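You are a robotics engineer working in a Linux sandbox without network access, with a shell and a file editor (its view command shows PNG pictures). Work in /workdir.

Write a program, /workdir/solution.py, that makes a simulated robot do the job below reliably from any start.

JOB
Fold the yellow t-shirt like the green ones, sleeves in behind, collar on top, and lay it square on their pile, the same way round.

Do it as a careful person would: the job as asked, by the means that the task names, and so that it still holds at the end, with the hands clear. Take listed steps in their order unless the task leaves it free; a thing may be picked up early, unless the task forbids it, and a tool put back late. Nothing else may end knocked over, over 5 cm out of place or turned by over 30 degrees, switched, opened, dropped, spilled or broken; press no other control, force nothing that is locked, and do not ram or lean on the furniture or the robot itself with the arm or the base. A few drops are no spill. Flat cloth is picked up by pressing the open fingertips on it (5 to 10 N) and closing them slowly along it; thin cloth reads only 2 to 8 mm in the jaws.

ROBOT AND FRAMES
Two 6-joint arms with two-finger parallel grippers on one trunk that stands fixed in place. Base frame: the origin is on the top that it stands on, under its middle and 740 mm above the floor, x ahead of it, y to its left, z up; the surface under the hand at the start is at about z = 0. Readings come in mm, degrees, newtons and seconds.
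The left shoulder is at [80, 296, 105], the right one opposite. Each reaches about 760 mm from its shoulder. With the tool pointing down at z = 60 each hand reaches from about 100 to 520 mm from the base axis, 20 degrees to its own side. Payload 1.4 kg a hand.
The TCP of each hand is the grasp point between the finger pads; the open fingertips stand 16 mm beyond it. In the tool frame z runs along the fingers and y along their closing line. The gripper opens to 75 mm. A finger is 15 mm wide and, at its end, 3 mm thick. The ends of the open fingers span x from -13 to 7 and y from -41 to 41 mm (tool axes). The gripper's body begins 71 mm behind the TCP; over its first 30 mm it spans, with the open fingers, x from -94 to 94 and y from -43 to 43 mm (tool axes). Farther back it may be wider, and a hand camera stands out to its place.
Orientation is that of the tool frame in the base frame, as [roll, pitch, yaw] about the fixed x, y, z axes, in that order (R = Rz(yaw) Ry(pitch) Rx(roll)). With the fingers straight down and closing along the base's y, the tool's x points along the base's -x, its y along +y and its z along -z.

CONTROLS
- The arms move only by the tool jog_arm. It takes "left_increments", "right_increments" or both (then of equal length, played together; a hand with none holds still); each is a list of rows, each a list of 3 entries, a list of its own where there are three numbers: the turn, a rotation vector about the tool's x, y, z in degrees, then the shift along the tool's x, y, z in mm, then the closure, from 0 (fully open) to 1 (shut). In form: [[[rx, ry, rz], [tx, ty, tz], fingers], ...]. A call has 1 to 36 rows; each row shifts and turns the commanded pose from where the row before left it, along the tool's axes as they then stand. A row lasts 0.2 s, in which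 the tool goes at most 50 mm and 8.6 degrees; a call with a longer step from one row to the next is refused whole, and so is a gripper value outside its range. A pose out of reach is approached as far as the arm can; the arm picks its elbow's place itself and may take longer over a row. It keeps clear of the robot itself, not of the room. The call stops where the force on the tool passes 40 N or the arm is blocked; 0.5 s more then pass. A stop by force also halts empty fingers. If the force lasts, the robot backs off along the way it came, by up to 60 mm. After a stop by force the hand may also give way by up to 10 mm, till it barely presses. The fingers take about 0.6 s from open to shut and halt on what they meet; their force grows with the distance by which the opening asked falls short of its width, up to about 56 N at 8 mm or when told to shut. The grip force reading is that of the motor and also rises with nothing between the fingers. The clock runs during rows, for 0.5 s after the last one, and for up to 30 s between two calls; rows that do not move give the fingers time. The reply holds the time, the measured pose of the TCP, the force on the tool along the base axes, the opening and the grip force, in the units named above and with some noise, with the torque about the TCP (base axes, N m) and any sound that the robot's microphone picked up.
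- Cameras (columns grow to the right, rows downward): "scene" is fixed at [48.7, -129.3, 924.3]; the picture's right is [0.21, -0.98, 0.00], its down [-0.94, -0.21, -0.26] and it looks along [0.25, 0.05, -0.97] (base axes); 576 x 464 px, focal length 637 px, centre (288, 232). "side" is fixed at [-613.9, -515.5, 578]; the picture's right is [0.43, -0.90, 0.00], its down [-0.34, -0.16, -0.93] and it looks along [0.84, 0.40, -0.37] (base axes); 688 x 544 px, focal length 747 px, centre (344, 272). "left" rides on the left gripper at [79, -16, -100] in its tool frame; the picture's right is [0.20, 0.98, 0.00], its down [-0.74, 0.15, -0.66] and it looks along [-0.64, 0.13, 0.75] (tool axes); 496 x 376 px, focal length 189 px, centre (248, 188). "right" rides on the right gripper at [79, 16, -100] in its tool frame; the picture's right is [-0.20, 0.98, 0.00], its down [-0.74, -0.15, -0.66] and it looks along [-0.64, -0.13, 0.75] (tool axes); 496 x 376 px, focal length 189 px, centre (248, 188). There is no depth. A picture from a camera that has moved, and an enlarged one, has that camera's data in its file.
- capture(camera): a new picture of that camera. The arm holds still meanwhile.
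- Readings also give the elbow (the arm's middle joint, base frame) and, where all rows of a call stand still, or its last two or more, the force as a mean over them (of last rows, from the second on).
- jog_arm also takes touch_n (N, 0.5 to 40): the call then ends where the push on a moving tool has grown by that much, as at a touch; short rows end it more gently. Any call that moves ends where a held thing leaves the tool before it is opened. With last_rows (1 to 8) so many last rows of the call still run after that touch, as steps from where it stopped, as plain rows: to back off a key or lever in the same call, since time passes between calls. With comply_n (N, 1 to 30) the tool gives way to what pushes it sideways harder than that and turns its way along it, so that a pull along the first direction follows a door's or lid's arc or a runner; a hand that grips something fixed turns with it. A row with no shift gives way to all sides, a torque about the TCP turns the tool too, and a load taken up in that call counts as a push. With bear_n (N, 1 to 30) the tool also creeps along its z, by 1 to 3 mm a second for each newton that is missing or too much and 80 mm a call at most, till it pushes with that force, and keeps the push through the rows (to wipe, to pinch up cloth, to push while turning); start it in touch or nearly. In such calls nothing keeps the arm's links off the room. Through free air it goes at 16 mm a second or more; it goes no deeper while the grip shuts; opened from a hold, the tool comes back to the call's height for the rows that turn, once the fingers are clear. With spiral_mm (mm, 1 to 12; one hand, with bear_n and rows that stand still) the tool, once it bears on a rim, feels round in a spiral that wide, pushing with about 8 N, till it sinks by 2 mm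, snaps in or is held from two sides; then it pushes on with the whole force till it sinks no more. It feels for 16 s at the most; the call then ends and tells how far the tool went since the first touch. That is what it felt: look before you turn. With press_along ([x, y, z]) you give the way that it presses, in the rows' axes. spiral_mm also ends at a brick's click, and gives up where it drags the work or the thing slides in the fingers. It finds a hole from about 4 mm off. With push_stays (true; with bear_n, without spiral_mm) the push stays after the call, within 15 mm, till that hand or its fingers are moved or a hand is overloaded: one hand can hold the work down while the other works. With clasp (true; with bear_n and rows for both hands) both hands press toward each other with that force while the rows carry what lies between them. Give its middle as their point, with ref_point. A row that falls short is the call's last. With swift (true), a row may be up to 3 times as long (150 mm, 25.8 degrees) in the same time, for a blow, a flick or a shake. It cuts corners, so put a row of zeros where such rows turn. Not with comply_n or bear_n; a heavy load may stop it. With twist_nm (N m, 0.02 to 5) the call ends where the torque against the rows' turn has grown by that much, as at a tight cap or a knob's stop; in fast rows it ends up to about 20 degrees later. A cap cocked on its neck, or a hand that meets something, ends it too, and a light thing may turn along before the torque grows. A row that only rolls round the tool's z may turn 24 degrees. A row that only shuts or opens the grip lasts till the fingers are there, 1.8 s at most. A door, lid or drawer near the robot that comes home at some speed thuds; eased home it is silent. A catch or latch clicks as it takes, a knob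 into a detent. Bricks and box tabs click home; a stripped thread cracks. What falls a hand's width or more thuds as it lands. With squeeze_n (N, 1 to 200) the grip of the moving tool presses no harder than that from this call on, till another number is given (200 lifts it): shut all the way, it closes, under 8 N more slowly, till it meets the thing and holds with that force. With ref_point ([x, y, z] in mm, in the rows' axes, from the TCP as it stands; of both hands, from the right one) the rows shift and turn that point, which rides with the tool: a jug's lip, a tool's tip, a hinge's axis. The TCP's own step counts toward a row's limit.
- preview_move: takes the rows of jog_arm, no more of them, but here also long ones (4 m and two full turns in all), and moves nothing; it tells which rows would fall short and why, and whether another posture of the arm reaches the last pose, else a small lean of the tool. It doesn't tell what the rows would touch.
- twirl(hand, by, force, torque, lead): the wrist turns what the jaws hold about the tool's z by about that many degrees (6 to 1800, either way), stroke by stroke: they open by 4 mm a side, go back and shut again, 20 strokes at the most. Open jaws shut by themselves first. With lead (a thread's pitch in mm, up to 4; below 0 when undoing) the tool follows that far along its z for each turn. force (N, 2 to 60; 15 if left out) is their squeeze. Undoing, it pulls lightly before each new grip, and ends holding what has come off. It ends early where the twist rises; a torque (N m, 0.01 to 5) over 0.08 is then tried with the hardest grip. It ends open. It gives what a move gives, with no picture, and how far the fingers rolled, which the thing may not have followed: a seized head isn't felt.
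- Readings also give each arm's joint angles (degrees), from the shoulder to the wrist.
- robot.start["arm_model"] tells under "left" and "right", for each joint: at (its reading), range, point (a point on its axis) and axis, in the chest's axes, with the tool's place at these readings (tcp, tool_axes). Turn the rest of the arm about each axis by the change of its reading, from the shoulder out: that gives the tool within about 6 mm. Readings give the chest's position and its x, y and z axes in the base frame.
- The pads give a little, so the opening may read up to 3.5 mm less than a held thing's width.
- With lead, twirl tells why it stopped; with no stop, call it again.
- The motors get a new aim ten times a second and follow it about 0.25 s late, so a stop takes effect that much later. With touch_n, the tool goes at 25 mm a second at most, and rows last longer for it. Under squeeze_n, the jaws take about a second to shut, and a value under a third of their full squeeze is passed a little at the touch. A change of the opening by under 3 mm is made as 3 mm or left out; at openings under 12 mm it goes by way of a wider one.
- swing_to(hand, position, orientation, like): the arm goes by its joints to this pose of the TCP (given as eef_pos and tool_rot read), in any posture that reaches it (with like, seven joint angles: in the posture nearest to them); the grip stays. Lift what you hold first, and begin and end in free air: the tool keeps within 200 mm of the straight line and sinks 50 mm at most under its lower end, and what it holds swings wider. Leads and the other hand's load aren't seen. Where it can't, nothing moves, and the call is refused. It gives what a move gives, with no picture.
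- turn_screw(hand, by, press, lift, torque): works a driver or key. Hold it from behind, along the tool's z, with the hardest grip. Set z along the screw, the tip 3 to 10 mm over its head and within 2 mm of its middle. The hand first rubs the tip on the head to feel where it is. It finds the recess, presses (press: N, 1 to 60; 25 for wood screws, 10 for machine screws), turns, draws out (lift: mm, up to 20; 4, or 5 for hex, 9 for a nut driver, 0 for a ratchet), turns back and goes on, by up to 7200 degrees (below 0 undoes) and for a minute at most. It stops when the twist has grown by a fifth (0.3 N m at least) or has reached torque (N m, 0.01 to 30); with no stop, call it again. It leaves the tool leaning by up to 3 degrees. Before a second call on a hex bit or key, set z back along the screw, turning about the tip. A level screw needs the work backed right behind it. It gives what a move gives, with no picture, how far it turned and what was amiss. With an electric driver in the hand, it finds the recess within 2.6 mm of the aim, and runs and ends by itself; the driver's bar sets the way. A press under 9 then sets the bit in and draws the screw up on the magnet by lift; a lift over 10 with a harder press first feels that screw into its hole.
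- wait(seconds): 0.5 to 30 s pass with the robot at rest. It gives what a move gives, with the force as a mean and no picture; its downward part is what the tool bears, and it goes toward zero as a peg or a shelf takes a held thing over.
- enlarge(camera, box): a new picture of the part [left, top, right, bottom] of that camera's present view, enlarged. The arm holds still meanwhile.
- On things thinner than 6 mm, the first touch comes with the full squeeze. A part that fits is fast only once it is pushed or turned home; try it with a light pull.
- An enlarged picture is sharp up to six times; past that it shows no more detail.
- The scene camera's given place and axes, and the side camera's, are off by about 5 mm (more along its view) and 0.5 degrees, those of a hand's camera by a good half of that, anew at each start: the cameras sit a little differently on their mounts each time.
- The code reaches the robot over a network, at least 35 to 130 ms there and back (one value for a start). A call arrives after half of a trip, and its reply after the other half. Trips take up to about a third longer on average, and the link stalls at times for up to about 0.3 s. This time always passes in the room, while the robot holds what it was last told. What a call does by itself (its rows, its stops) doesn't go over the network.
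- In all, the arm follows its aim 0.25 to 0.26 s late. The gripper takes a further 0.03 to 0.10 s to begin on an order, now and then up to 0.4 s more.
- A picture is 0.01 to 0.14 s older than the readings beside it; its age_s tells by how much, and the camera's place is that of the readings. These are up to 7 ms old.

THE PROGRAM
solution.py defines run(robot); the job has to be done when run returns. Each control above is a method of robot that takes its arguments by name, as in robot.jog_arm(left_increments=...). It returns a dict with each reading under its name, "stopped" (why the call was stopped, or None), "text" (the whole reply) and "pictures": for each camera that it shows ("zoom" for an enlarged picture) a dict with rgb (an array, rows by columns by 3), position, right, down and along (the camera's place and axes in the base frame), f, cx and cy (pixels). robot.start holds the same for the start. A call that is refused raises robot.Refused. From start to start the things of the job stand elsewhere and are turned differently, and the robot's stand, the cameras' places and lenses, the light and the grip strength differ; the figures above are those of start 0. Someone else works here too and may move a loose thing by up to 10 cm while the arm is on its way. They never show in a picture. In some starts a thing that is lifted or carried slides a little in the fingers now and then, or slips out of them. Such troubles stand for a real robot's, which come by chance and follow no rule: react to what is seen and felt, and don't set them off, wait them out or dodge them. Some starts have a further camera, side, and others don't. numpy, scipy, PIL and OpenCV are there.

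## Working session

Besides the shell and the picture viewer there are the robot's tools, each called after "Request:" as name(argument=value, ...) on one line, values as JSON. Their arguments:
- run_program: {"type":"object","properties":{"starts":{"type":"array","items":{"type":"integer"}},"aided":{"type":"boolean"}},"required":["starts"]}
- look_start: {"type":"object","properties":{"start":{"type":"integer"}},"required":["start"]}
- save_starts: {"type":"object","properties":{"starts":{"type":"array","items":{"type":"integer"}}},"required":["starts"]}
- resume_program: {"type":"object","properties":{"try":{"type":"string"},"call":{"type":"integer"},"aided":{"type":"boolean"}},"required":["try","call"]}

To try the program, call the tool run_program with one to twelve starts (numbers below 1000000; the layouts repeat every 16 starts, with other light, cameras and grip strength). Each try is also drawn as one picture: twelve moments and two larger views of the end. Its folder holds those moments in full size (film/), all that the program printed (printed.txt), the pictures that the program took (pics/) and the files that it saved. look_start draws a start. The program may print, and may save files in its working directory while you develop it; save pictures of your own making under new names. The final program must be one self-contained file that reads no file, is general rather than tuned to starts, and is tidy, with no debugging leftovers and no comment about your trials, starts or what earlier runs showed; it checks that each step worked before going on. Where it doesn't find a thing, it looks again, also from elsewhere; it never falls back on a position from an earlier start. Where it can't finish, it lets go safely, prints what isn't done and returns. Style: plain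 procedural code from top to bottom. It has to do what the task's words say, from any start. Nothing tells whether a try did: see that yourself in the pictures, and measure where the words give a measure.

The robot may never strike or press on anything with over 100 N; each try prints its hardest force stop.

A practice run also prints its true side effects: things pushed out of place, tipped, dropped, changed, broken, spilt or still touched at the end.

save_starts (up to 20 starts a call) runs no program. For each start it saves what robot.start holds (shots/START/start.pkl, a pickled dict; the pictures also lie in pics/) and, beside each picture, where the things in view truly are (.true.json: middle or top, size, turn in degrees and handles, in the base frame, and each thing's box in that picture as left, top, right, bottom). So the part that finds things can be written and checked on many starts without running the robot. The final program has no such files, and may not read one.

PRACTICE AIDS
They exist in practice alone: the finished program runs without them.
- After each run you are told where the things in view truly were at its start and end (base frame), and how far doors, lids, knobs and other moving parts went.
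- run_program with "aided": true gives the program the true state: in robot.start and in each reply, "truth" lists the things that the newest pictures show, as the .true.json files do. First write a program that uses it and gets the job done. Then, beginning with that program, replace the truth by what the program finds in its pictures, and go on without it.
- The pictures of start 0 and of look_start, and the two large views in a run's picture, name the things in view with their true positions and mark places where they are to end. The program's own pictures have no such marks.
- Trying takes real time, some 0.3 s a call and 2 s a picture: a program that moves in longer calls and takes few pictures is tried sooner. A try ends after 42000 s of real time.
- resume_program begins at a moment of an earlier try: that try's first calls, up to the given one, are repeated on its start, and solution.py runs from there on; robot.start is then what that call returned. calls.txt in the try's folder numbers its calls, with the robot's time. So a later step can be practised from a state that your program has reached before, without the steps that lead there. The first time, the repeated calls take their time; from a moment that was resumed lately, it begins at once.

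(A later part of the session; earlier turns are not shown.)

```bash
cd /workdir && cat parts/00*.py parts/05_dev.py parts/10_arm.py parts/20_hands.py 2>/dev/null
```

```text
CAP = 200.0
import numpy as np; np.set_printoptions(suppress=True, linewidth=250)
def log(*a):
    with open("log.txt", "a") as f:
        print(*a, file=f)


def check_paths(paths):
    if last["time"] > CAP and not room.get("capped"):
        room["capped"] = True
        raise Unfinished("time cap")
    for h, p in paths.items():
        s = slack(h, p)
        if s.min() < -2.5: log("REACH", h, s.min().round(1), p[s.argmin()].round())
    both = [paths.get(h, aim[h][None]) for h in SIDE]
    n = max(len(b) for b in both)
    g = arms_apart(*[b[np.minimum(np.arange(n), len(b) - 1)] for b in both])
    if g.min() < 22: log("ARMS", g.min().round(), g.argmin(), n, [b[min(g.argmin(), len(b) - 1), :6].round().astype(int).tolist() for b in both])


def show(tag="", hands=("left", "right")):
    log(tag, last["time"], *[f"{h[0]} {measured(h)[:6].round().astype(int).tolist()} e{(measured(h)-aim[h])[:3].round().astype(int).tolist()} gap {last[h+'_finger_gap']}".replace(", ", ",") for h in hands])


def told(r):
    for t in r.get("truth", []):
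        if "yellow" in t["name"]:
            log("   truth", str([t["own_corners"], t["neck"], t["lies_open"], t["top_z"], t["corners"]]).replace(".0", "").replace(" ", ""))
        elif "green" in t["name"] and t["centre"][2] > 20 and room.get("green") != t["centre"]:
            room["green"] = t["centre"]; log("   green", t["centre"], t["yaw"])


def boxed(b):
    log("BOX", last["time"], b["middle"].round(), round(heading(b["axis"])), b["size"].round(), round(b["fill"], 2), round(b["out"]))


def peek(robot):
    pass


import cv2
import numpy as np
from scipy import interpolate, ndimage, optimize, spatial
from scipy.spatial.transform import Rotation as Rot

# ---------------------------------------------------------------- the arms
# A hand's pose is [x, y, z, tilt, lean, spin, closure]: the fingertips stand at x, y, z; the fingers
# tilt from straight down away from the arm's base, lean sideways, and spin about themselves.

SIDE = {"left": 1.0, "right": -1.0}
OTHER = {"left": "right", "right": "left"}
DOWN = np.diag([-1.0, 1.0, -1.0])
UPPER_ARM, FOREARM, FOREARM_BEND = 264.0, 252.2, 13.76
WRIST, HAND, HAND_OFFSET = 74.0, 165.7, 44.5
FINGERTIPS = np.array([-3.0, 0.0, 16.0])
JOINT_LOW = np.array([-135.0, -83.0, 7.0, -84.0, 8.0, -113.0])
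JOINT_HIGH = np.array([135.0, 113.0, 169.0, 84.0, 172.0, 113.0])
MAST = np.array([[0.0, 0.0, 0.0], [0.0, 0.0, 70.0], [-200.0, 0.0, 750.0]])
UP = np.array([0.0, 0.0, 1.0])

room = {"wall": (np.array([0.70, 0.714, 0.0]), 541.0)}
aim = {}
last = {}


class Unfinished(Exception):
    """The job cannot go on; the message tells why."""


def unit(v):
    return np.asarray(v, float) / max(np.linalg.norm(v), 1e-9)


def heading(v):
    return np.degrees(np.arctan2(v[1], v[0]))


def toward(degrees):
    return np.array([np.cos(np.radians(degrees)), np.sin(np.radians(degrees))])


def left_of(v):
    return np.array([-v[1], v[0]])


def wrap(degrees):
    return (degrees + 180.0) % 360.0 - 180.0


def foot(hand):
    return np.array([60.0, 300.0 * SIDE[hand], 0.0])


def reach(hand, p):
    return np.linalg.norm(p[:2] - foot(hand)[:2])


def facing(hand, p):
    p = np.asarray(p, float)
    return np.degrees(np.arctan2(p[..., 1] - foot(hand)[1], p[..., 0] - foot(hand)[0]))


def axes_of(hand, poses):
    """Tool axes (n, 3, 3) of poses (n, 7)."""
    poses = np.atleast_2d(poses)
    wrist = Rot.from_euler("YXZ", poses[:, 3:6] * [-1, 1, -1], degrees=True)
    return (Rot.from_euler("z", facing(hand, poses)[:, None], degrees=True) * wrist).as_matrix() @ DOWN


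def pose_of(hand, p, axes, closure):
    """The pose with the fingertips at p and these tool axes; or one pose for each of many axes."""
    turned = Rot.from_euler("z", -facing(hand, p), degrees=True) * Rot.from_matrix(axes @ DOWN)
    poses = np.zeros(np.shape(axes)[:-2] + (7,))
    poses[..., :3], poses[..., 3:6], poses[..., 6] = p, turned.as_euler("YXZ", degrees=True) * [-1, 1, -1], closure
    return poses


def posture(hand, poses):
    """Joint angles and the places of the arm's parts for poses (n, 7)."""
    poses = np.atleast_2d(poses)
    R = axes_of(hand, poses)
    p = poses[:, :3] - R @ FINGERTIPS
    x, z = R[:, :, 0], R[:, :, 2]
    root = foot(hand) + 105.0 * UP
    w = p - HAND_OFFSET * x - HAND * z - root
    yaw = np.arctan2(w[:, 1], w[:, 0])
    out = np.stack([np.cos(yaw), np.sin(yaw), 0 * yaw], 1)
    pitch = np.arctan2((z * out).sum(1), z[:, 2]) % (2 * np.pi)
    r = (w * out).sum(1) - 20.0 - WRIST * np.sin(pitch)
    h = w[:, 2] - WRIST * np.cos(pitch)
    cosine = (r * r + h * h - UPPER_ARM ** 2 - FOREARM ** 2) / (2 * UPPER_ARM * FOREARM)
    bend = np.arccos(np.clip(cosine, -1, 1))
    shoulder = np.arctan2(r, h) - np.arctan2(FOREARM * np.sin(bend), UPPER_ARM + FOREARM * np.cos(bend))
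    elbow = bend + np.radians(FOREARM_BEND)
    x0 = np.cos(pitch)[:, None] * out - np.sin(pitch)[:, None] * UP
    roll = np.arctan2((x * np.cross(z, x0)).sum(1), (x * x0).sum(1))
    swing = np.arccos(np.clip((z * np.cross(UP, out)).sum(1), -1, 1))
    angles = np.degrees(np.stack([yaw, shoulder, elbow, pitch - shoulder - elbow, swing, roll], 1))
    parts = {
        "shoulder": root + 20.0 * out,
        "elbow": root + (20.0 + UPPER_ARM * np.sin(shoulder))[:, None] * out + UPPER_ARM * np.cos(shoulder)[:, None] * UP,
        "wrist": root + (20.0 + r)[:, None] * out + h[:, None] * UP,
        "cuff": root + w,
        "body": p + R @ np.array([-44.0, 0.0, -90.0]),
        "camera": p + R @ np.array([79.0, -16.0 * SIDE[hand], -100.0]),
        "motor": root + w - 50.0 * x0,
        "tip": poses[:, :3],
    }
    return angles, 200.0 * (np.interp(poses[:, 2], [60.0, 160.0], [0.80, 0.95]) - cosine), parts


def segment_distance(p, a, b):
    d = b - a
    s = np.clip(((p - a) * d).sum(-1) / (d * d).sum(-1), 0, 1)
    return np.linalg.norm(p - a - s[..., None] * d, axis=-1)


def slack(hand, poses):
    """How far poses stay inside the joints' ranges and clear of robot and room; below 0 they don't."""
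    angles, stretch, parts = posture(hand, poses)
    normal, wall = room["wall"]
    gaps = [segment_distance(parts["camera"], parts["shoulder"], parts["elbow"]) - 62.0,
            np.linalg.norm(parts["camera"] - parts["shoulder"], axis=1) - 85.0,
            parts["camera"][:, 2] - 32.0, parts["body"][:, 2] - 48.0]
    for name, radius in (("tip", 22.0), ("camera", 28.0), ("body", 62.0), ("cuff", 50.0), ("motor", 45.0), ("wrist", 55.0)):
        at = parts[name]
        gaps += [wall - 10.0 - radius - at @ normal,
                 segment_distance(at, foot(hand), foot(hand) + 105.0 * UP) - 45.0 - radius,
                 segment_distance(at, MAST[0], MAST[1]) - 55.0 - radius,
                 segment_distance(at, MAST[1], MAST[2]) - 28.0 - radius]
    in_range = np.minimum(angles - JOINT_LOW, JOINT_HIGH - angles).min(1)
    return np.minimum(np.minimum(in_range, stretch), np.min(gaps, axis=0) / 2.0)


def arm_balls(hand, poses):
    """The arm as a chain of balls: middles (n, m, 3) and radii (m)."""
    parts = posture(hand, poses)[2]
    balls = [(parts["camera"], 26.0), (parts["body"], 60.0), (parts["cuff"], 48.0), (parts["motor"], 42.0), (parts["tip"], 14.0),
             (0.5 * (parts["tip"] + parts["body"]), 38.0)]
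    for a, b in (("shoulder", "elbow"), ("elbow", "wrist")):
        balls += [(parts[a] + s * (parts[b] - parts[a]) + 20.0 * UP, 48.0) for s in (0.25, 0.5, 0.75, 1.0)]
    return np.stack([b[0] for b in balls], 1), np.array([b[1] for b in balls])


def arms_apart(left, right):
    """The gap between the two arms for paired poses."""
    a, ra = arm_balls("left", left)
    b, rb = arm_balls("right", right)
    return (np.linalg.norm(a[:, :, None] - b[:, None], axis=3) - ra[:, None] - rb).min((1, 2))


def within_reach(hand, poses):
    """The poses, each with its tilt changed as little as the arm needs."""
    poses = np.array(np.atleast_2d(poses), float)
    changes = np.array(sorted(np.arange(-60.0, 121.0, 3.0), key=abs))
    tried = np.repeat(poses[:, None], len(changes), 1)
    tried[:, :, 3] += changes
    room_left = slack(hand, tried.reshape(-1, 7)).reshape(len(poses), -1)
    return tried[np.arange(len(poses)), np.argmax(np.minimum(room_left, 0.0), axis=1)]


def plan_paths(routes, speed):
    """One pose a row for each hand, through its waypoints; the hands pass their waypoints together."""
    count = max(len(r) for r in routes.values())
    points = {h: np.array([aim[h]] + [r[min(i, len(r) - 1)] for i in range(count)], float)
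              for h, r in routes.items()}
    spans = np.max([np.abs(np.diff(w, axis=0) * [1, 1, 1, 3, 3, 3, 60]).max(1) for w in points.values()], axis=0)
    marks = np.concatenate([[0.0]] + [i + np.linspace(0, 1, int(s / 12.0) + 2)[1:] for i, s in enumerate(spans)])
    fine, cost = {}, np.full(len(marks) - 1, 1e-4)
    for hand, w in points.items():
        path = within_reach(hand, np.stack([np.interp(marks, np.arange(count + 1), c) for c in w.T], 1))
        path[1:-1, 3] = ndimage.uniform_filter1d(path[:, 3], 3, mode="nearest")[1:-1]
        path[0] = w[0]
        R = Rot.from_matrix(axes_of(hand, path))
        turn = np.degrees((R[:-1].inv() * R[1:]).magnitude())
        shift = np.linalg.norm(np.diff(path[:, :3] - R.apply(FINGERTIPS), axis=0), axis=1)
        cost = np.max([cost, shift / (0.2 * speed), turn / (8.0 if speed <= 245 else 16.0), np.abs(np.diff(path[:, 6])) / 0.34], axis=0)
        fine[hand] = path
    clock = np.concatenate([[0.0], np.cumsum(cost)])
    ticks = np.linspace(0, clock[-1], int(np.ceil(clock[-1] - 1e-6)) + 1)[1:]
    return {h: np.stack([np.interp(ticks, clock, c) for c in path.T], 1) for h, path in fine.items()}


def measured(hand):
    axes = Rot.from_euler("xyz", last[hand + "_tool_rot"], degrees=True).as_matrix()
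    gap = last[hand + "_finger_gap"]
    closure = 1.0 if gap < 12.0 else opening(gap)
    return pose_of(hand, np.array(last[hand + "_eef_pos"], float) + axes @ FINGERTIPS, axes, closure)


def anchor(robot, hand):
    """Makes the commanded pose known again: the hand is sent to where it stands."""
    aim[hand] = measured(hand)
    try:
        last.update(robot.swing_to(hand=hand, position=last[hand + "_eef_pos"], orientation=last[hand + "_tool_rot"]))
    except robot.Refused as e:
        log("ANCHOR", e)  # DEV
        pass


def rows_of(hand, path):
    """The rows that take a hand from where it is aimed through a path's poses."""
    poses = np.vstack([aim[hand], path])
    R = Rot.from_matrix(axes_of(hand, poses))
    turns = (R[:-1].inv() * R[1:]).as_rotvec(degrees=True)
    shifts = R[:-1].inv().apply(np.diff(poses[:, :3] - R.apply(FINGERTIPS), axis=0))
    return [[t.tolist(), s.tolist(), float(np.clip(c, 0, 1))] for t, s, c in zip(turns, shifts, poses[1:, 6])]


def can_follow(robot, routes):
    """Whether the robot says that the hands would get through these routes."""
    paths = plan_paths(routes, 240.0)
    rows = {h + "_increments": rows_of(h, p[np.unique(np.linspace(0, len(p) - 1, 30).astype(int))]) for h, p in paths.items()}
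    try:
        reply = robot.preview_move(**rows)
    except robot.Refused as e:
        log("PREVIEW REFUSED", e)  # DEV
        return True
    log("  preview", [(k, str(v)[:100]) for k, v in reply.items() if "fall short" in k])  # DEV
    return not any("would fall short" in key for key in reply)


def play(robot, paths):
    """Sends the hands along paths of one pose a row. False if the robot stopped short."""
    count = max(len(p) for p in paths.values())
    paths = {h: np.asarray(p)[np.minimum(np.arange(count), len(p) - 1)] for h, p in paths.items()}
    for first in range(0, count, 36):
        rows = {hand + "_increments": rows_of(hand, path[first:first + 36]) for hand, path in paths.items()}
        swift = any(np.linalg.norm(turn) > 8.55 or np.linalg.norm(shift) > 49.5 for some in rows.values() for turn, shift, _ in some)
        reply = robot.jog_arm(**rows, **({"swift": True} if swift else {}))
        last.update(reply)
        for hand, path in paths.items():
            aim[hand] = np.array(path[first:first + 36][-1])
        if reply["stopped"] or any("out of reach" in key for key in reply):
            log("STOP", reply["stopped"], [str(v)[:90] for k, v in reply.items() if "out of reach" in k], [(measured(h)[:3].round().tolist(), last[h + "_force"]) for h in paths])  # DEV
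            for hand in paths:
                anchor(robot, hand)
            return False
    return True


def move(robot, routes, speed=240.0, rest=0):
    paths = plan_paths(routes, speed)
    check_paths(paths)  # DEV
    return play(robot, {h: np.vstack([p] + [p[-1:]] * rest) for h, p in paths.items()})


def changed(pose, xy=None, z=None, tilt=None, lean=None, spin=None, closure=None):
    """A copy of a pose with some of its values replaced."""
    pose = np.array(pose, float)
    for where, value in ((slice(0, 2), xy), (2, z), (3, tilt), (4, lean), (5, spin), (6, closure)):
        if value is not None:
            pose[where] = value
    return pose


def opening(mm):
    return 1.0 - mm / 75.0


# ---------------------------------------------------------------- handling cloth

ELBOW_ROOM = 36.0


def parked(hand):
    """A pose that leaves the table free for the scene camera."""
    return np.array([*{"left": (60.0, 480.0), "right": (130.0, -510.0)}[hand], 110.0, 0.0, 0.0, 0.0, opening(40)])


def ready(hand):
    """The pose by way of which a hand leaves its parking place and returns to it."""
    return changed(parked(hand), xy=foot(hand)[:2] + [190.0, -20.0 * SIDE[hand]], z=130.0)


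def grip_choices(hand, xy, closing, leeway=0.0, z=0.0, roll=0.0):
    """Poses that pinch at a point along a heading, as (cost, pose), best first."""
    ways = np.array([(closing + half + turn, tilt, lean + (roll if half else -roll), abs(turn), abs(lean))
                     for half in (0.0, 180.0) for turn in np.arange(-leeway, leeway + 1.0, 15.0)
                     for tilt in np.arange(-60.0, 61.0, 5.0) for lean in (0.0, -10.0, 10.0, -20.0, 20.0)])
    axes = Rot.from_euler("ZYX", np.stack([ways[:, 0] - 90.0, -ways[:, 1], ways[:, 2]], 1), degrees=True).as_matrix() @ DOWN
    poses = pose_of(hand, np.array([xy[0], xy[1], z]), axes, 0.0)
    out = 10.0 * unit(xy - foot(hand)[:2])
    fits = np.min([slack(hand, poses + [*step, 0, 0, 0, 0]) for step in ((0, 0, 0), (*out, 30), (*-out, 30))], axis=0) >= 0
    radial = np.abs(np.sin(np.radians(poses[:, 5]))) * max(reach(hand, xy) - 380.0, 0.0)
    cost = np.abs(ways[:, 1]) + 4.0 * ways[:, 4] + 0.35 * ways[:, 3] + 0.04 * np.abs(poses[:, 5]) + 0.4 * radial
    return [(cost[i], poses[i]) for i in np.argsort(cost) if fits[i]]


def holds(hand):
    return 0.8 < last[hand + "_finger_gap"] < 25.0 and aim[hand][6] > 0.99


def route_to(hand, pose, clear):
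    """Waypoints through free air to a pose."""
    route = [changed(aim[hand], z=max(aim[hand][2], clear))]
    if SIDE[hand] * (aim[hand][1] - foot(hand)[1]) > 60.0 and aim[hand][0] < 200.0:
        route.append(changed(ready(hand), spin=0.4 * pose[5], closure=pose[6]))
    return route + [changed(pose, z=max(pose[2], clear)), pose]


def give_of(hand, xy):
    """How far beyond the fingertips the soft arm has to be sent to press with about 7 N."""
    return 13.0 + 0.04 * max(reach(hand, xy) - 240.0, 0.0)


def droop_of(hand, xy):
    """How much lower than they read the fingertips of a far stretched arm may stand."""
    return 0.12 * max(reach(hand, xy) - 430.0, 0.0)


def closing_line(hand, pose, way):
    """The level direction in which the fingers close, the one of its two senses that lies nearer to way."""
    line = unit(axes_of(hand, pose)[0, :2, 1])
    return line if line @ way > 0 else -line


def pinch(robot, grips, inward, depth=0.0, gap=36.0, clear=75.0, press=True):
    """Presses the open fingertips on the cloth and closes them. grips: hand -> pose; inward: hand -> way into the cloth.

    With a depth a hand takes an edge: its camera sets one finger about so far inside that edge,
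    and the hand moves as it closes, so that this finger stands still.
    Returns the holds: for each hand its pose and how far inside the edge it has closed."""
    lines = {h: closing_line(h, g, inward[h]) for h, g in grips.items()}
    slides = {h: (0.5 * gap if depth else 8.0) * line for h, line in lines.items()}
    starts = {h: changed(g, g[:2] - slides[h], closure=opening(gap)) for h, g in grips.items()}
    hovers = {h: changed(s, z=s[2] + 20.0 + droop_of(h, s)) for h, s in starts.items()}
    routes = {h: route_to(h, hover, starts[h][2] + clear) for h, hover in hovers.items()}
    longest = max(len(r) for r in routes.values())
    if not move(robot, {h: r[:1] * (longest - len(r)) + r for h, r in routes.items()}, speed=300.0):
        return {}
    show("  hover", grips)  # DEV
    lows = {h: changed(s, s[:2] - 0.5 * np.clip(measured(h)[:2] - s[:2], -12.0, 12.0),
                       s[2] + (7.0 - 0.8 * give_of(h, s) + 0.5 * droop_of(h, s) if press else 0.0)) for h, s in starts.items()}
    play(robot, {h: np.array([0.5 * (hovers[h] + low), low, low]) for h, low in lows.items()})
    depths, astray = dict.fromkeys(grips, depth), list(grips) if depth else []
    for moves_left in (2, 1, 0):
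        paths = {}
        for hand in astray:
            inside = edge_under(robot.capture(camera=hand)["pictures"][hand], measured(hand)[:3], lines[hand])
            depths[hand] = depth if inside is None else inside + 0.5 * gap
            log("  edge", hand, inside, measured(hand)[:3].round())  # DEV
            if abs(depth - depths[hand]) > 7.0 and moves_left:
                top = max(hovers[hand][2], measured(hand)[2] + 16.0)
                lifted = changed(lows[hand], z=top)
                lows[hand] = changed(lows[hand], lows[hand][:2] + np.clip(depth - depths[hand], -25.0, 25.0) * lines[hand])
                over = changed(lows[hand], z=top)
                paths[hand] = np.array([lifted, lifted, over, 0.5 * (over + lows[hand]), lows[hand], lows[hand]])
        astray = list(paths)
        if paths:
            play(robot, paths)
    held, paths = {}, {}
    for hand, grip in grips.items():
        at, slide = measured(hand), slides[hand]
        held[hand] = changed(grip, at[:2] + slide, at[2], closure=1.0), np.clip(depths[hand], depth - 10.0, depth + 10.0)
        deeper = max(aim[hand][2] - at[2] + give_of(hand, at), 3.0) if press else 0.0
        pressed = changed(aim[hand], aim[hand][:2] - 0.7 * deeper * unit(at[:2] - foot(hand)[:2]), aim[hand][2] - deeper)
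        paths[hand] = pressed, changed(pressed, pressed[:2] + slide, pressed[2] - 2.0, closure=1.0)
    for _ in range(3):
        pressed = {h: changed(p[0], closure=aim[h][6]) for h, p in paths.items()}
        if play(robot, {h: np.vstack([0.5 * (aim[h] + pressed[h]), np.linspace(pressed[h], p[1], 6), p[1]]) for h, p in paths.items()}):
            break
    show("  pinch", grips)  # DEV
    return held


def take_hold(robot, grips, inward, depth=0.0, gap=36.0):
    """Pinches, and again farther in with a hand that stays empty. Returns the holds, or None."""
    if grips is None:
        log("NO GRIP")  # DEV
        return None
    held = {}
    for extra in (0.0, 8.0):
        empty = {h: changed(g, g[:2] + extra * inward[h]) for h, g in grips.items() if not holds(h)}
        if extra:
            move(robot, {h: [changed(aim[h], z=grips[h][2] + 50.0, closure=opening(30.0))] for h in empty})
        held.update(pinch(robot, empty, inward, depth and depth + extra, gap + extra, 50.0 if extra else 75.0))
        if all(holds(hand) for hand in grips):
            return held
    let_go(robot)
    return None


def carry(robot, routes, speed, rest=0):
    """Moves hands that hold cloth. If one loses it or is stopped, both set it down and the answer is False."""
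    if move(robot, routes, speed, rest) and all(holds(hand) for hand in routes):
        return True
    let_go(robot)
    return False


def held_at(hand, xy, z):
    """The pose of a hand that holds cloth at a point, as upright as it can."""
    return changed(aim[hand], xy, z, tilt=min(aim[hand][3], 20.0), lean=0.0)


def is_parked(hand):
    return np.linalg.norm(aim[hand][:3] - parked(hand)[:3]) < 1.0


def park(robot, leads):
    """Sends hands to their parking places by way of leads (hand -> waypoints); one by one if they are stopped."""
    routes = {h: lead + [ready(h), parked(h)] for h, lead in leads.items() if not is_parked(h)}
    if not routes or move(robot, routes, speed=300.0):
        return
    for hand in 2 * list(routes):
        clear = changed(aim[hand], aim[hand][:2] + 0.25 * (ready(hand)[:2] - aim[hand][:2]), max(aim[hand][2], 100.0) + 20.0)
        if is_parked(hand) or move(robot, {hand: [clear, ready(hand), parked(hand)]}):
            continue
        axes = axes_of(hand, ready(hand))[0]
        try:
            last.update(robot.swing_to(hand=hand, position=(ready(hand)[:3] - axes @ FINGERTIPS).tolist(),
                                       orientation=Rot.from_matrix(axes).as_euler("xyz", degrees=True).tolist()))
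            aim[hand] = changed(ready(hand), closure=aim[hand][6])
        except robot.Refused:
            continue


def let_go(robot, away=None, gap=24.0, hands=tuple(SIDE), stay=False):
    """Lowers what the hands hold, opens them, strokes the cloth out along away (hand -> step) and parks them."""
    shut = [hand for hand in hands if aim[hand][6] > 0.9]
    high = [hand for hand in shut if holds(hand) and aim[hand][2] > 90.0]
    if high:
        move(robot, {h: [changed(aim[h], z=70.0)] for h in high})
    if shut:
        play(robot, {h: np.array([changed(aim[h], z=aim[h][2] + k, closure=opening(gap)) for k in (0.6, 1.2, 1.8)]) for h in shut})
    leads = {h: 2 * [changed(aim[h], z=max(aim[h][2], 110.0))] for h in hands}
    for hand in shut:
        off = aim[hand][:2] + (away[hand] if away else 0.0)
        leads[hand] = [changed(aim[hand], off, aim[hand][2] + 25.0, closure=opening(gap)),
                       changed(aim[hand], off + 30.0 * unit(ready(hand)[:2] - off), aim[hand][2] + 80.0, closure=opening(gap))]
    if stay:
        move(robot, leads, speed=300.0)
    else:
        park(robot, leads)


def carried(hand, grip, xy, z, upright=1.0, turn=0.0):
    """The pose of a hand that has carried its hold elsewhere, turned it, and come so much of the way upright."""
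    spin = grip[5] + wrap(facing(hand, xy) - facing(hand, grip)) - turn
    return changed(grip, xy, z, (1.0 - upright) * grip[3], (1.0 - upright) * grip[4], spin, 1.0)


def grips_for(wishes, z=0.0):
    """The best poses to pinch with, or None. wishes: hand -> (point, closing heading, leeway, point to go on to)."""
    choices = {}
    for hand, (xy, closing, leeway, to) in wishes.items():
        found = grip_choices(hand, np.asarray(xy, float), closing, leeway, z)[:200]
        if found and to is not None:
            ends = within_reach(hand, [carried(hand, grip, to, z + 20.0) for _, grip in found])
            found = [choice for choice, room_left in zip(found, slack(hand, ends)) if room_left >= 0]
        if not found:
            return None
        choices[hand] = found[:100]
    if len(choices) == 1:
        return {hand: found[0][1] for hand, found in choices.items()}
    pairs = sorted(((a + b, left, right) for a, left in choices["left"] for b, right in choices["right"]), key=lambda p: p[0])
    clear = arms_apart(np.array([p[1] for p in pairs]), np.array([p[2] for p in pairs])) >= ELBOW_ROOM
    return dict(zip(SIDE, pairs[np.argmax(clear)][1:])) if clear.any() else None


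def leaned_apart(routes, gap=ELBOW_ROOM):
    """Routes of both hands, with the hands leaned and spun as little as it takes to keep the arms a gap apart."""
    leans, spins = np.array([(lean, spin) for lean in np.arange(0.0, 41.0, 5.0) for spin in (0.0, -15.0, 15.0)]).T
    i, j = np.indices((len(leans), len(leans))).reshape(2, -1)
    cost = leans[i] ** 2 + leans[j] ** 2 + 2.0 * (spins[i] ** 2 + spins[j] ** 2)
    result = {hand: [] for hand in SIDE}
    for poses in zip(routes["left"], routes["right"]):
        hinge = np.array([*left_of(unit(poses[0][:2] - poses[1][:2])), 0.0])
        tried = []
        for hand, pose in zip(SIDE, poses):
            turns = Rot.from_rotvec(np.outer(leans, SIDE[hand] * hinge), degrees=True) * Rot.from_rotvec(np.outer(spins, UP), degrees=True)
            tried.append(within_reach(hand, pose_of(hand, pose[:3], turns.as_matrix() @ axes_of(hand, pose)[0], pose[6])))
        fits = np.minimum(slack("left", tried[0]), 0.0)[i] + np.minimum(slack("right", tried[1]), 0.0)[j]
        best = np.argmax(300.0 * (np.minimum(arms_apart(tried[0][i], tried[1][j]), gap) + 3.0 * fits) - cost)
        result["left"].append(tried[0][i[best]])
        result["right"].append(tried[1][j[best]])
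    return result


def tipped(hand, pose, way, degrees):
    """The pose with the hand's body leaned toward a level direction."""
    turn = Rot.from_rotvec(degrees * np.array([*left_of(unit(way)), 0.0]), degrees=True)
    return pose_of(hand, pose[:3], turn.as_matrix() @ axes_of(hand, pose)[0], pose[6])


def arc(hand, hold, step, end, rise, tip):
    """Waypoints that carry a held edge over by a step; the hand ends higher by end and leaned that way by tip."""
    lift = 0.5 * give_of(hand, hold)
    route = [changed(hold, z=hold[2] + lift)]
    for s in np.linspace(0.0, 1.0, 7)[1:]:
        z = hold[2] + lift + (end - lift) * s + rise * np.linalg.norm(step) * np.sin(np.pi * s)
        route.append(tipped(hand, carried(hand, hold, hold[:2] + (0.5 - 0.5 * np.cos(np.pi * s)) * step, z, s), step, tip * s))
    return route
```

```bash
cd /workdir && cat parts/30_sight.py parts/40_pile.py
```

```text
# ---------------------------------------------------------------- seeing
# Pictures are redrawn as seen from straight above, on one grid over the table.

CELL = 2.0
GRID = np.stack(np.meshgrid(np.arange(-160.0, 800.0, CELL), np.arange(-760.0, 620.0, CELL), indexing="ij"), -1)


def project(picture, points):
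    """Pixel (column, row) and depth of points (..., 3)."""
    d = np.asarray(points, float) - picture["position"]
    depth = d @ np.asarray(picture["along"], float)
    scale = picture["f"] / np.maximum(depth, 1.0)
    return np.stack([picture["cx"] + scale * (d @ np.asarray(picture["right"], float)),
                     picture["cy"] + scale * (d @ np.asarray(picture["down"], float))], -1), depth


def sample(picture, xy, z):
    """The picture's colours at places (rows, columns, 2) of a level plane, and which of them it shows."""
    pixels, depth = project(picture, np.concatenate([xy, np.full(xy.shape[:2] + (1,), float(z))], -1))
    rgb = np.asarray(picture["rgb"], np.float32)
    shown = (depth > 20.0) & (pixels > 1.0).all(-1) & (pixels < np.array(rgb.shape[1::-1]) - 1.0).all(-1)
    pixels = np.clip(pixels - 0.5, -5.0, 5000.0).astype(np.float32)
    return cv2.remap(cv2.GaussianBlur(rgb, (0, 0), 0.8), pixels[..., 0], pixels[..., 1], cv2.INTER_LINEAR), shown


def tints(colours):
    """How yellow and how green colours are, whatever their brightness."""
    r, g, b = np.moveaxis(np.log(colours + 4.0), -1, 0)
    return (g - b) - 0.6 * (r - g), g - r


def largest_patch(mask, least=1.0):
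    """The largest patch of a mask, with those that have at least this share of its size."""
    labels, count = ndimage.label(ndimage.binary_opening(mask, iterations=1))
    if not count:
        return np.zeros_like(mask)
    sizes = np.bincount(labels.ravel())[1:]
    return ndimage.binary_fill_holes(np.isin(labels, 1 + np.flatnonzero(sizes >= least * sizes.max())))


def yellow_mask(colours, shown, least):
    """Where the yellow cloth is, told from the bare table round it."""
    yellow, green = tints(colours)
    lit = shown & (colours.max(-1) > 0.3 * np.percentile(colours.max(-1)[shown], 80))
    warm = lit & (green < -0.03)
    if warm.sum() < 200:
        return np.zeros_like(shown)
    table, cloth = np.percentile(yellow[warm], [20.0, 99.0])
    if cloth - table < 0.2:
        return np.zeros_like(shown)
    for _ in range(3):
        mask = largest_patch(shown & (green < 0.0) & (colours.max(-1) > 25.0) & (yellow > 0.5 * (table + cloth)), least)
        rim = ndimage.binary_dilation(mask, iterations=12) & ~ndimage.binary_dilation(mask, iterations=3) & warm
        if mask.sum() < 50 or rim.sum() < 50:
            break
        table, cloth = np.median(yellow[rim]), np.median(yellow[mask])
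    return mask


def outline_of(mask):
    contour = max(cv2.findContours(mask.astype(np.uint8), cv2.RETR_EXTERNAL, cv2.CHAIN_APPROX_NONE)[0], key=len)[:, 0]
    return GRID[contour[:, 1], contour[:, 0]]


def on_table(xy):
    normal, wall = room["wall"]
    return (xy @ normal[:2] < wall - 3.0) & (xy @ normal[:2] > -240.0)


def shirt_in(picture, z=4.0, least=1.0):
    """The places that the yellow shirt and its print cover, its outline, and where the bare table shows; or None."""
    colours, shown = sample(picture, GRID, z)
    shown &= on_table(GRID)
    mask = yellow_mask(colours, shown, least) if shown.any() else shown
    if mask.sum() * CELL ** 2 < 4000.0:
        return None
    printed = ndimage.binary_opening(mask & (colours[..., 2] > colours[..., 0] + 3.0))
    warmth, light = np.log((colours[..., 0] + 4.0) / (colours[..., 2] + 4.0)), colours.max(-1)
    bare = shown & ~mask & (warmth > np.median(warmth[shown & ~mask]) - 0.16) & (light > 0.42 * np.median(light[shown]))
    return {"points": GRID[mask], "outline": outline_of(mask), "area": mask.sum() * CELL ** 2, "print": GRID[printed], "bare": bare}


def edges_along(points, origin, axis, stations):
    """The cloth's right and left edges (offsets to the left of an axis) at stations along that axis."""
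    along, across = (points - origin) @ axis, (points - origin) @ left_of(axis)
    slices = [across[np.abs(along - v) <= 2.5] for v in stations]
    return np.array([(s.min(), s.max()) if len(s) else (np.nan, np.nan) for s in slices])


def reach_past(shirt, places, out):
    """How far the cloth reaches past places, along out; nan where something hides its edge."""
    past = np.array([edges_along(shirt["points"], place, -left_of(out), [0.0])[0, 1] for place in places])
    cells = np.nan_to_num((places + np.outer(past + 9.0, out) - GRID[0, 0]) / CELL).astype(int)
    return np.where(shirt["bare"][cells[:, 0], cells[:, 1]], past, np.nan)


def body_frame(shirt, axis):
    """The middle of the hem, the direction to the collar, the width and the length of a shirt that lies flat."""
    points = shirt["points"]
    hem = points.mean(0)
    for _ in range(3):
        hem = hem + axis * np.percentile((points - hem) @ axis, 1.0)
        stations = np.arange(35.0, 230.0, 8.0)
        edges = edges_along(points, hem, axis, stations)
        seen = np.isfinite(edges[:, 0])
        slope, offset = np.polyfit(stations[seen], edges[seen].mean(1), 1)
        hem, axis = hem + offset * left_of(axis), unit(axis + slope * left_of(axis))
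    ends = edges_along(points, hem, -left_of(axis), np.arange(-60.0, 61.0, 10.0))
    start = np.nanmedian(ends[:, 0])
    return {"hem": hem + start * axis, "axis": axis, "width": np.nanmedian(edges[:, 1] - edges[:, 0]) + CELL,
            "length": np.nanpercentile(ends[:, 1], 75) - start + CELL}


def box_of(shirt, axis):
    """The rectangle that a folded shirt fills, with how fully it does and how far anything sticks out of it."""
    origin = shirt["points"].mean(0)
    best = None
    for turn in np.arange(-24.0, 25.0, 1.0):
        way = toward(heading(axis) + turn)
        frame = np.array([way, left_of(way)])
        local = (shirt["points"] - origin) @ frame.T
        low, high = np.percentile(local, [1.5, 98.5], axis=0)
        size = (high - low) / 0.97
        if best is None or size.prod() < best["size"].prod():
            best = {"middle": origin + 0.5 * (low + high) @ frame, "axis": way, "size": size, "fill": shirt["area"] / size.prod(),
                    "out": (np.abs(local - 0.5 * (low + high)) - 0.5 * size).max()}
    return best


def edge_under(picture, tips, inward):
    """How far inside the cloth's edge the point between the fingertips stands, along inward; None if no edge shows."""
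    steps = np.arange(-62.0, 62.5, 1.0)
    near = left_of(inward) * np.sign(left_of(inward) @ (np.asarray(picture["position"], float)[:2] - tips[:2]))
    colours, _ = sample(picture, tips[:2] + steps[None, :, None] * inward + np.arange(6.0, 15.0, 2.0)[:, None, None] * near, tips[2] + 2.0)
    yellow = np.median(tints(colours)[0], axis=0)
    yellow = np.clip(yellow, *np.percentile(yellow, [20.0, 80.0]))
    rise = np.convolve(yellow, np.repeat([1.0, -1.0], 12) / 12.0, "valid")
    return -(steps[np.argmax(rise)] + 11.5) if rise.max() > 0.1 else None


def plate_seen(picture, hand):
    """Where the inner end of an arm's base plate seems to be, and where it is; None if it is out of view."""
    x, y = np.meshgrid(np.arange(-25.0, 145.5, 0.5), np.arange(145.0, 265.5, 0.5), indexing="ij")
    plate = (np.abs(x - foot(hand)[0]) < 35.0) & (y > 200.0)
    colours, shown = sample(picture, np.stack([x, SIDE[hand] * y], -1)[50:-50, 50:-50], 2.0)
    if shown.mean() < 0.3:
        return None
    dark, bright = np.percentile(colours.sum(-1)[shown], [3.0, 80.0])
    vote = shown * np.clip(4.0 * (0.5 * (dark + bright) - colours.sum(-1)) / (bright - dark + 1.0), -1.0, 1.0)
    fit = cv2.matchTemplate(2.0 * plate.astype(np.float32) - 1.0, vote.astype(np.float32), cv2.TM_CCORR) / np.abs(vote).sum()
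    if fit.max() < 0.8:
        return None
    shift = 25.0 - 0.5 * np.array(np.unravel_index(np.argmax(fit), fit.shape))
    place = np.array([foot(hand)[0], 200.0 * SIDE[hand], 2.0])
    return place + [shift[0], SIDE[hand] * shift[1], 0.0], place


def remounted(picture, error):
    """The picture with its camera shifted (mm) and turned (degrees) by error."""
    turn = Rot.from_rotvec(error[3:], degrees=True)
    axes = {k: turn.apply(np.array(picture[k], float)) for k in ("right", "down", "along")}
    return {**picture, **axes, "position": np.asarray(picture["position"], float) + error[:3]}


def scene_error(picture):
    """How the scene camera sits on its mount, judged by the robot's own base plates."""
    marks = [mark for mark in (plate_seen(picture, hand) for hand in SIDE) if mark]

    def misfit(error):
        pixels = [project(remounted(picture, error), true)[0] - project(picture, seen)[0] for seen, true in marks]
        return np.concatenate(pixels + [error / [5.0, 5.0, 8.0, 0.5, 0.5, 0.5]])

    return optimize.least_squares(misfit, np.zeros(6)).x


# ---------------------------------------------------------------- the pile
# A folded shirt is known by its middle and the direction to its collar.

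PILE_TOP = 40.0
FOLDED = np.array([228.0, 186.0])
PILE_CORNER = np.array([112.0, 88.0])
HALF_TOP = np.array([[-110.0, 0.0], [-109.0, 76.0], [-99.0, 86.0], [88.0, 89.0], [98.0, 63.0], [110.0, 50.0], [100.0, 24.0], [98.0, 0.0]])


def frame_of(axis):
    return np.array([axis, left_of(axis)])


def rays_to_plane(picture, pixels, z):
    """Where pixels (n, 2) lie on a level plane."""
    slopes = (pixels - [picture["cx"], picture["cy"]]) / picture["f"]
    rays = slopes @ np.array([picture["right"], picture["down"]], float) + picture["along"]
    position = np.asarray(picture["position"], float)
    return position[:2] + rays[:, :2] * ((z - position[2]) / np.minimum(rays[:, 2:], -1e-3))


def green_mask(colours, shown):
    """Where the green cloth is, and where there is light enough to tell."""
    light = colours.sum(-1)
    r, g, b = np.moveaxis(np.log(colours + 4.0), -1, 0)
    lit = shown & (light > 0.3 * np.percentile(light[shown], 70))
    return (g - r > max(np.percentile((g - r)[lit], 20.0) + 0.14, 0.04)) & (g - b > 0.04), lit


def green_top(picture):
    """The upper face of the pile: places that it covers, places of its print, and pixels of its free edge."""
    colours, shown = sample(picture, GRID, PILE_TOP)
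    if (shown & on_table(GRID)).sum() < 5000:
        return None
    greenish, lit = green_mask(colours, shown & on_table(GRID))
    green, light = largest_patch(lit & greenish), colours.sum(-1)
    if green.sum() * CELL ** 2 < 5000.0:
        return None
    blue = lit & (colours[..., 2] > 1.16 * colours[..., 1]) & ndimage.binary_dilation(green, iterations=8)
    top = largest_patch(green & (light > 0.72 * np.median(light[green])) | ndimage.binary_dilation(blue, iterations=2))
    hidden = ~shown | ndimage.binary_opening(~lit & ~greenish, iterations=3)
    free = top & ~ndimage.binary_erosion(top) & ~ndimage.binary_dilation(hidden, iterations=4)
    if blue.sum() < 30 or free.sum() < 60:
        return None
    return GRID[top], GRID[blue], project(picture, np.column_stack([GRID[free], np.full(free.sum(), PILE_TOP)]))[0][::2]


def pile_corner(picture, tips, axis):
    """Where the right corner of the pile's crease lies, as the fingertips will find it; None if it doesn't show."""
    steps = np.arange(-140.0, 140.0, CELL)
    colours, shown = sample(picture, tips[:2] + steps[:, None, None] * axis + steps[None, :, None] * left_of(axis), PILE_TOP - 4.0)
    greenish, lit = green_mask(colours, shown)
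    green = largest_patch(greenish & lit)
    columns = np.flatnonzero(green.any(0))
    if len(columns) < 25:
        return None
    return tips[:2] + np.median(steps[np.argmax(green[:, columns[10:40]], axis=0)]) * axis + steps[columns[0]] * left_of(axis)


def off_outline(points, middle, axis):
    """How far points lie from the outline of a folded shirt."""
    local = np.stack([(points - middle) @ axis, np.abs((points - middle) @ left_of(axis))], 1)
    return segment_distance(local[:, None], HALF_TOP[:-1], HALF_TOP[1:]).min(1)


def drooped(picture, tips, droop):
    """A hand's picture, with the hand turned about its fingertips (degrees about x and y) and raised (mm) by droop."""
    turn, lever = np.array([droop[0], droop[1], 0.0]), np.asarray(picture["position"], float) - tips
    return remounted(picture, np.concatenate([Rot.from_rotvec(turn, degrees=True).apply(lever) - lever + droop[2] * UP, turn]))


def pile_in(picture, tips):
    """The pile in a hand's picture, as the fingertips will find it, with the hand's droop; None if it doesn't show."""
    top = green_top(picture)
    if top is None:
        return None
    covered, printed, edge = top

    def misfit(x):
        off = off_outline(rays_to_plane(drooped(picture, tips, x[3:]), edge, PILE_TOP), x[:2], toward(x[2]))
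        return np.concatenate([off / 4.0, x[3:] / [3.0, 3.0, 10.0]])

    middle = covered.mean(0)
    to_collar = middle - printed.mean(0)
    fits = [optimize.least_squares(misfit, [*middle, heading(to_collar) + turn, 0.0, 0.0, 0.0], loss="soft_l1", f_scale=0.7, max_nfev=25)
            for turn in (-40.0, 0.0, 40.0)]
    x = min(fits, key=lambda fit: fit.cost).x
    sure = np.linalg.norm(to_collar - 43.0 * toward(x[2])) < 15.0 and np.percentile(misfit(x)[:-3], 80) < 1.5 and np.abs(x[3:5]).max() < 10.0
    log("PILE", last.get("time"), x.round(1), (4.0 * np.percentile(misfit(x)[:-3], 80)).round(1), sure)  # DEV
    return {"middle": x[:2] if sure else middle, "axis": toward(x[2]), "droop": x[3:], "sure": sure}
```

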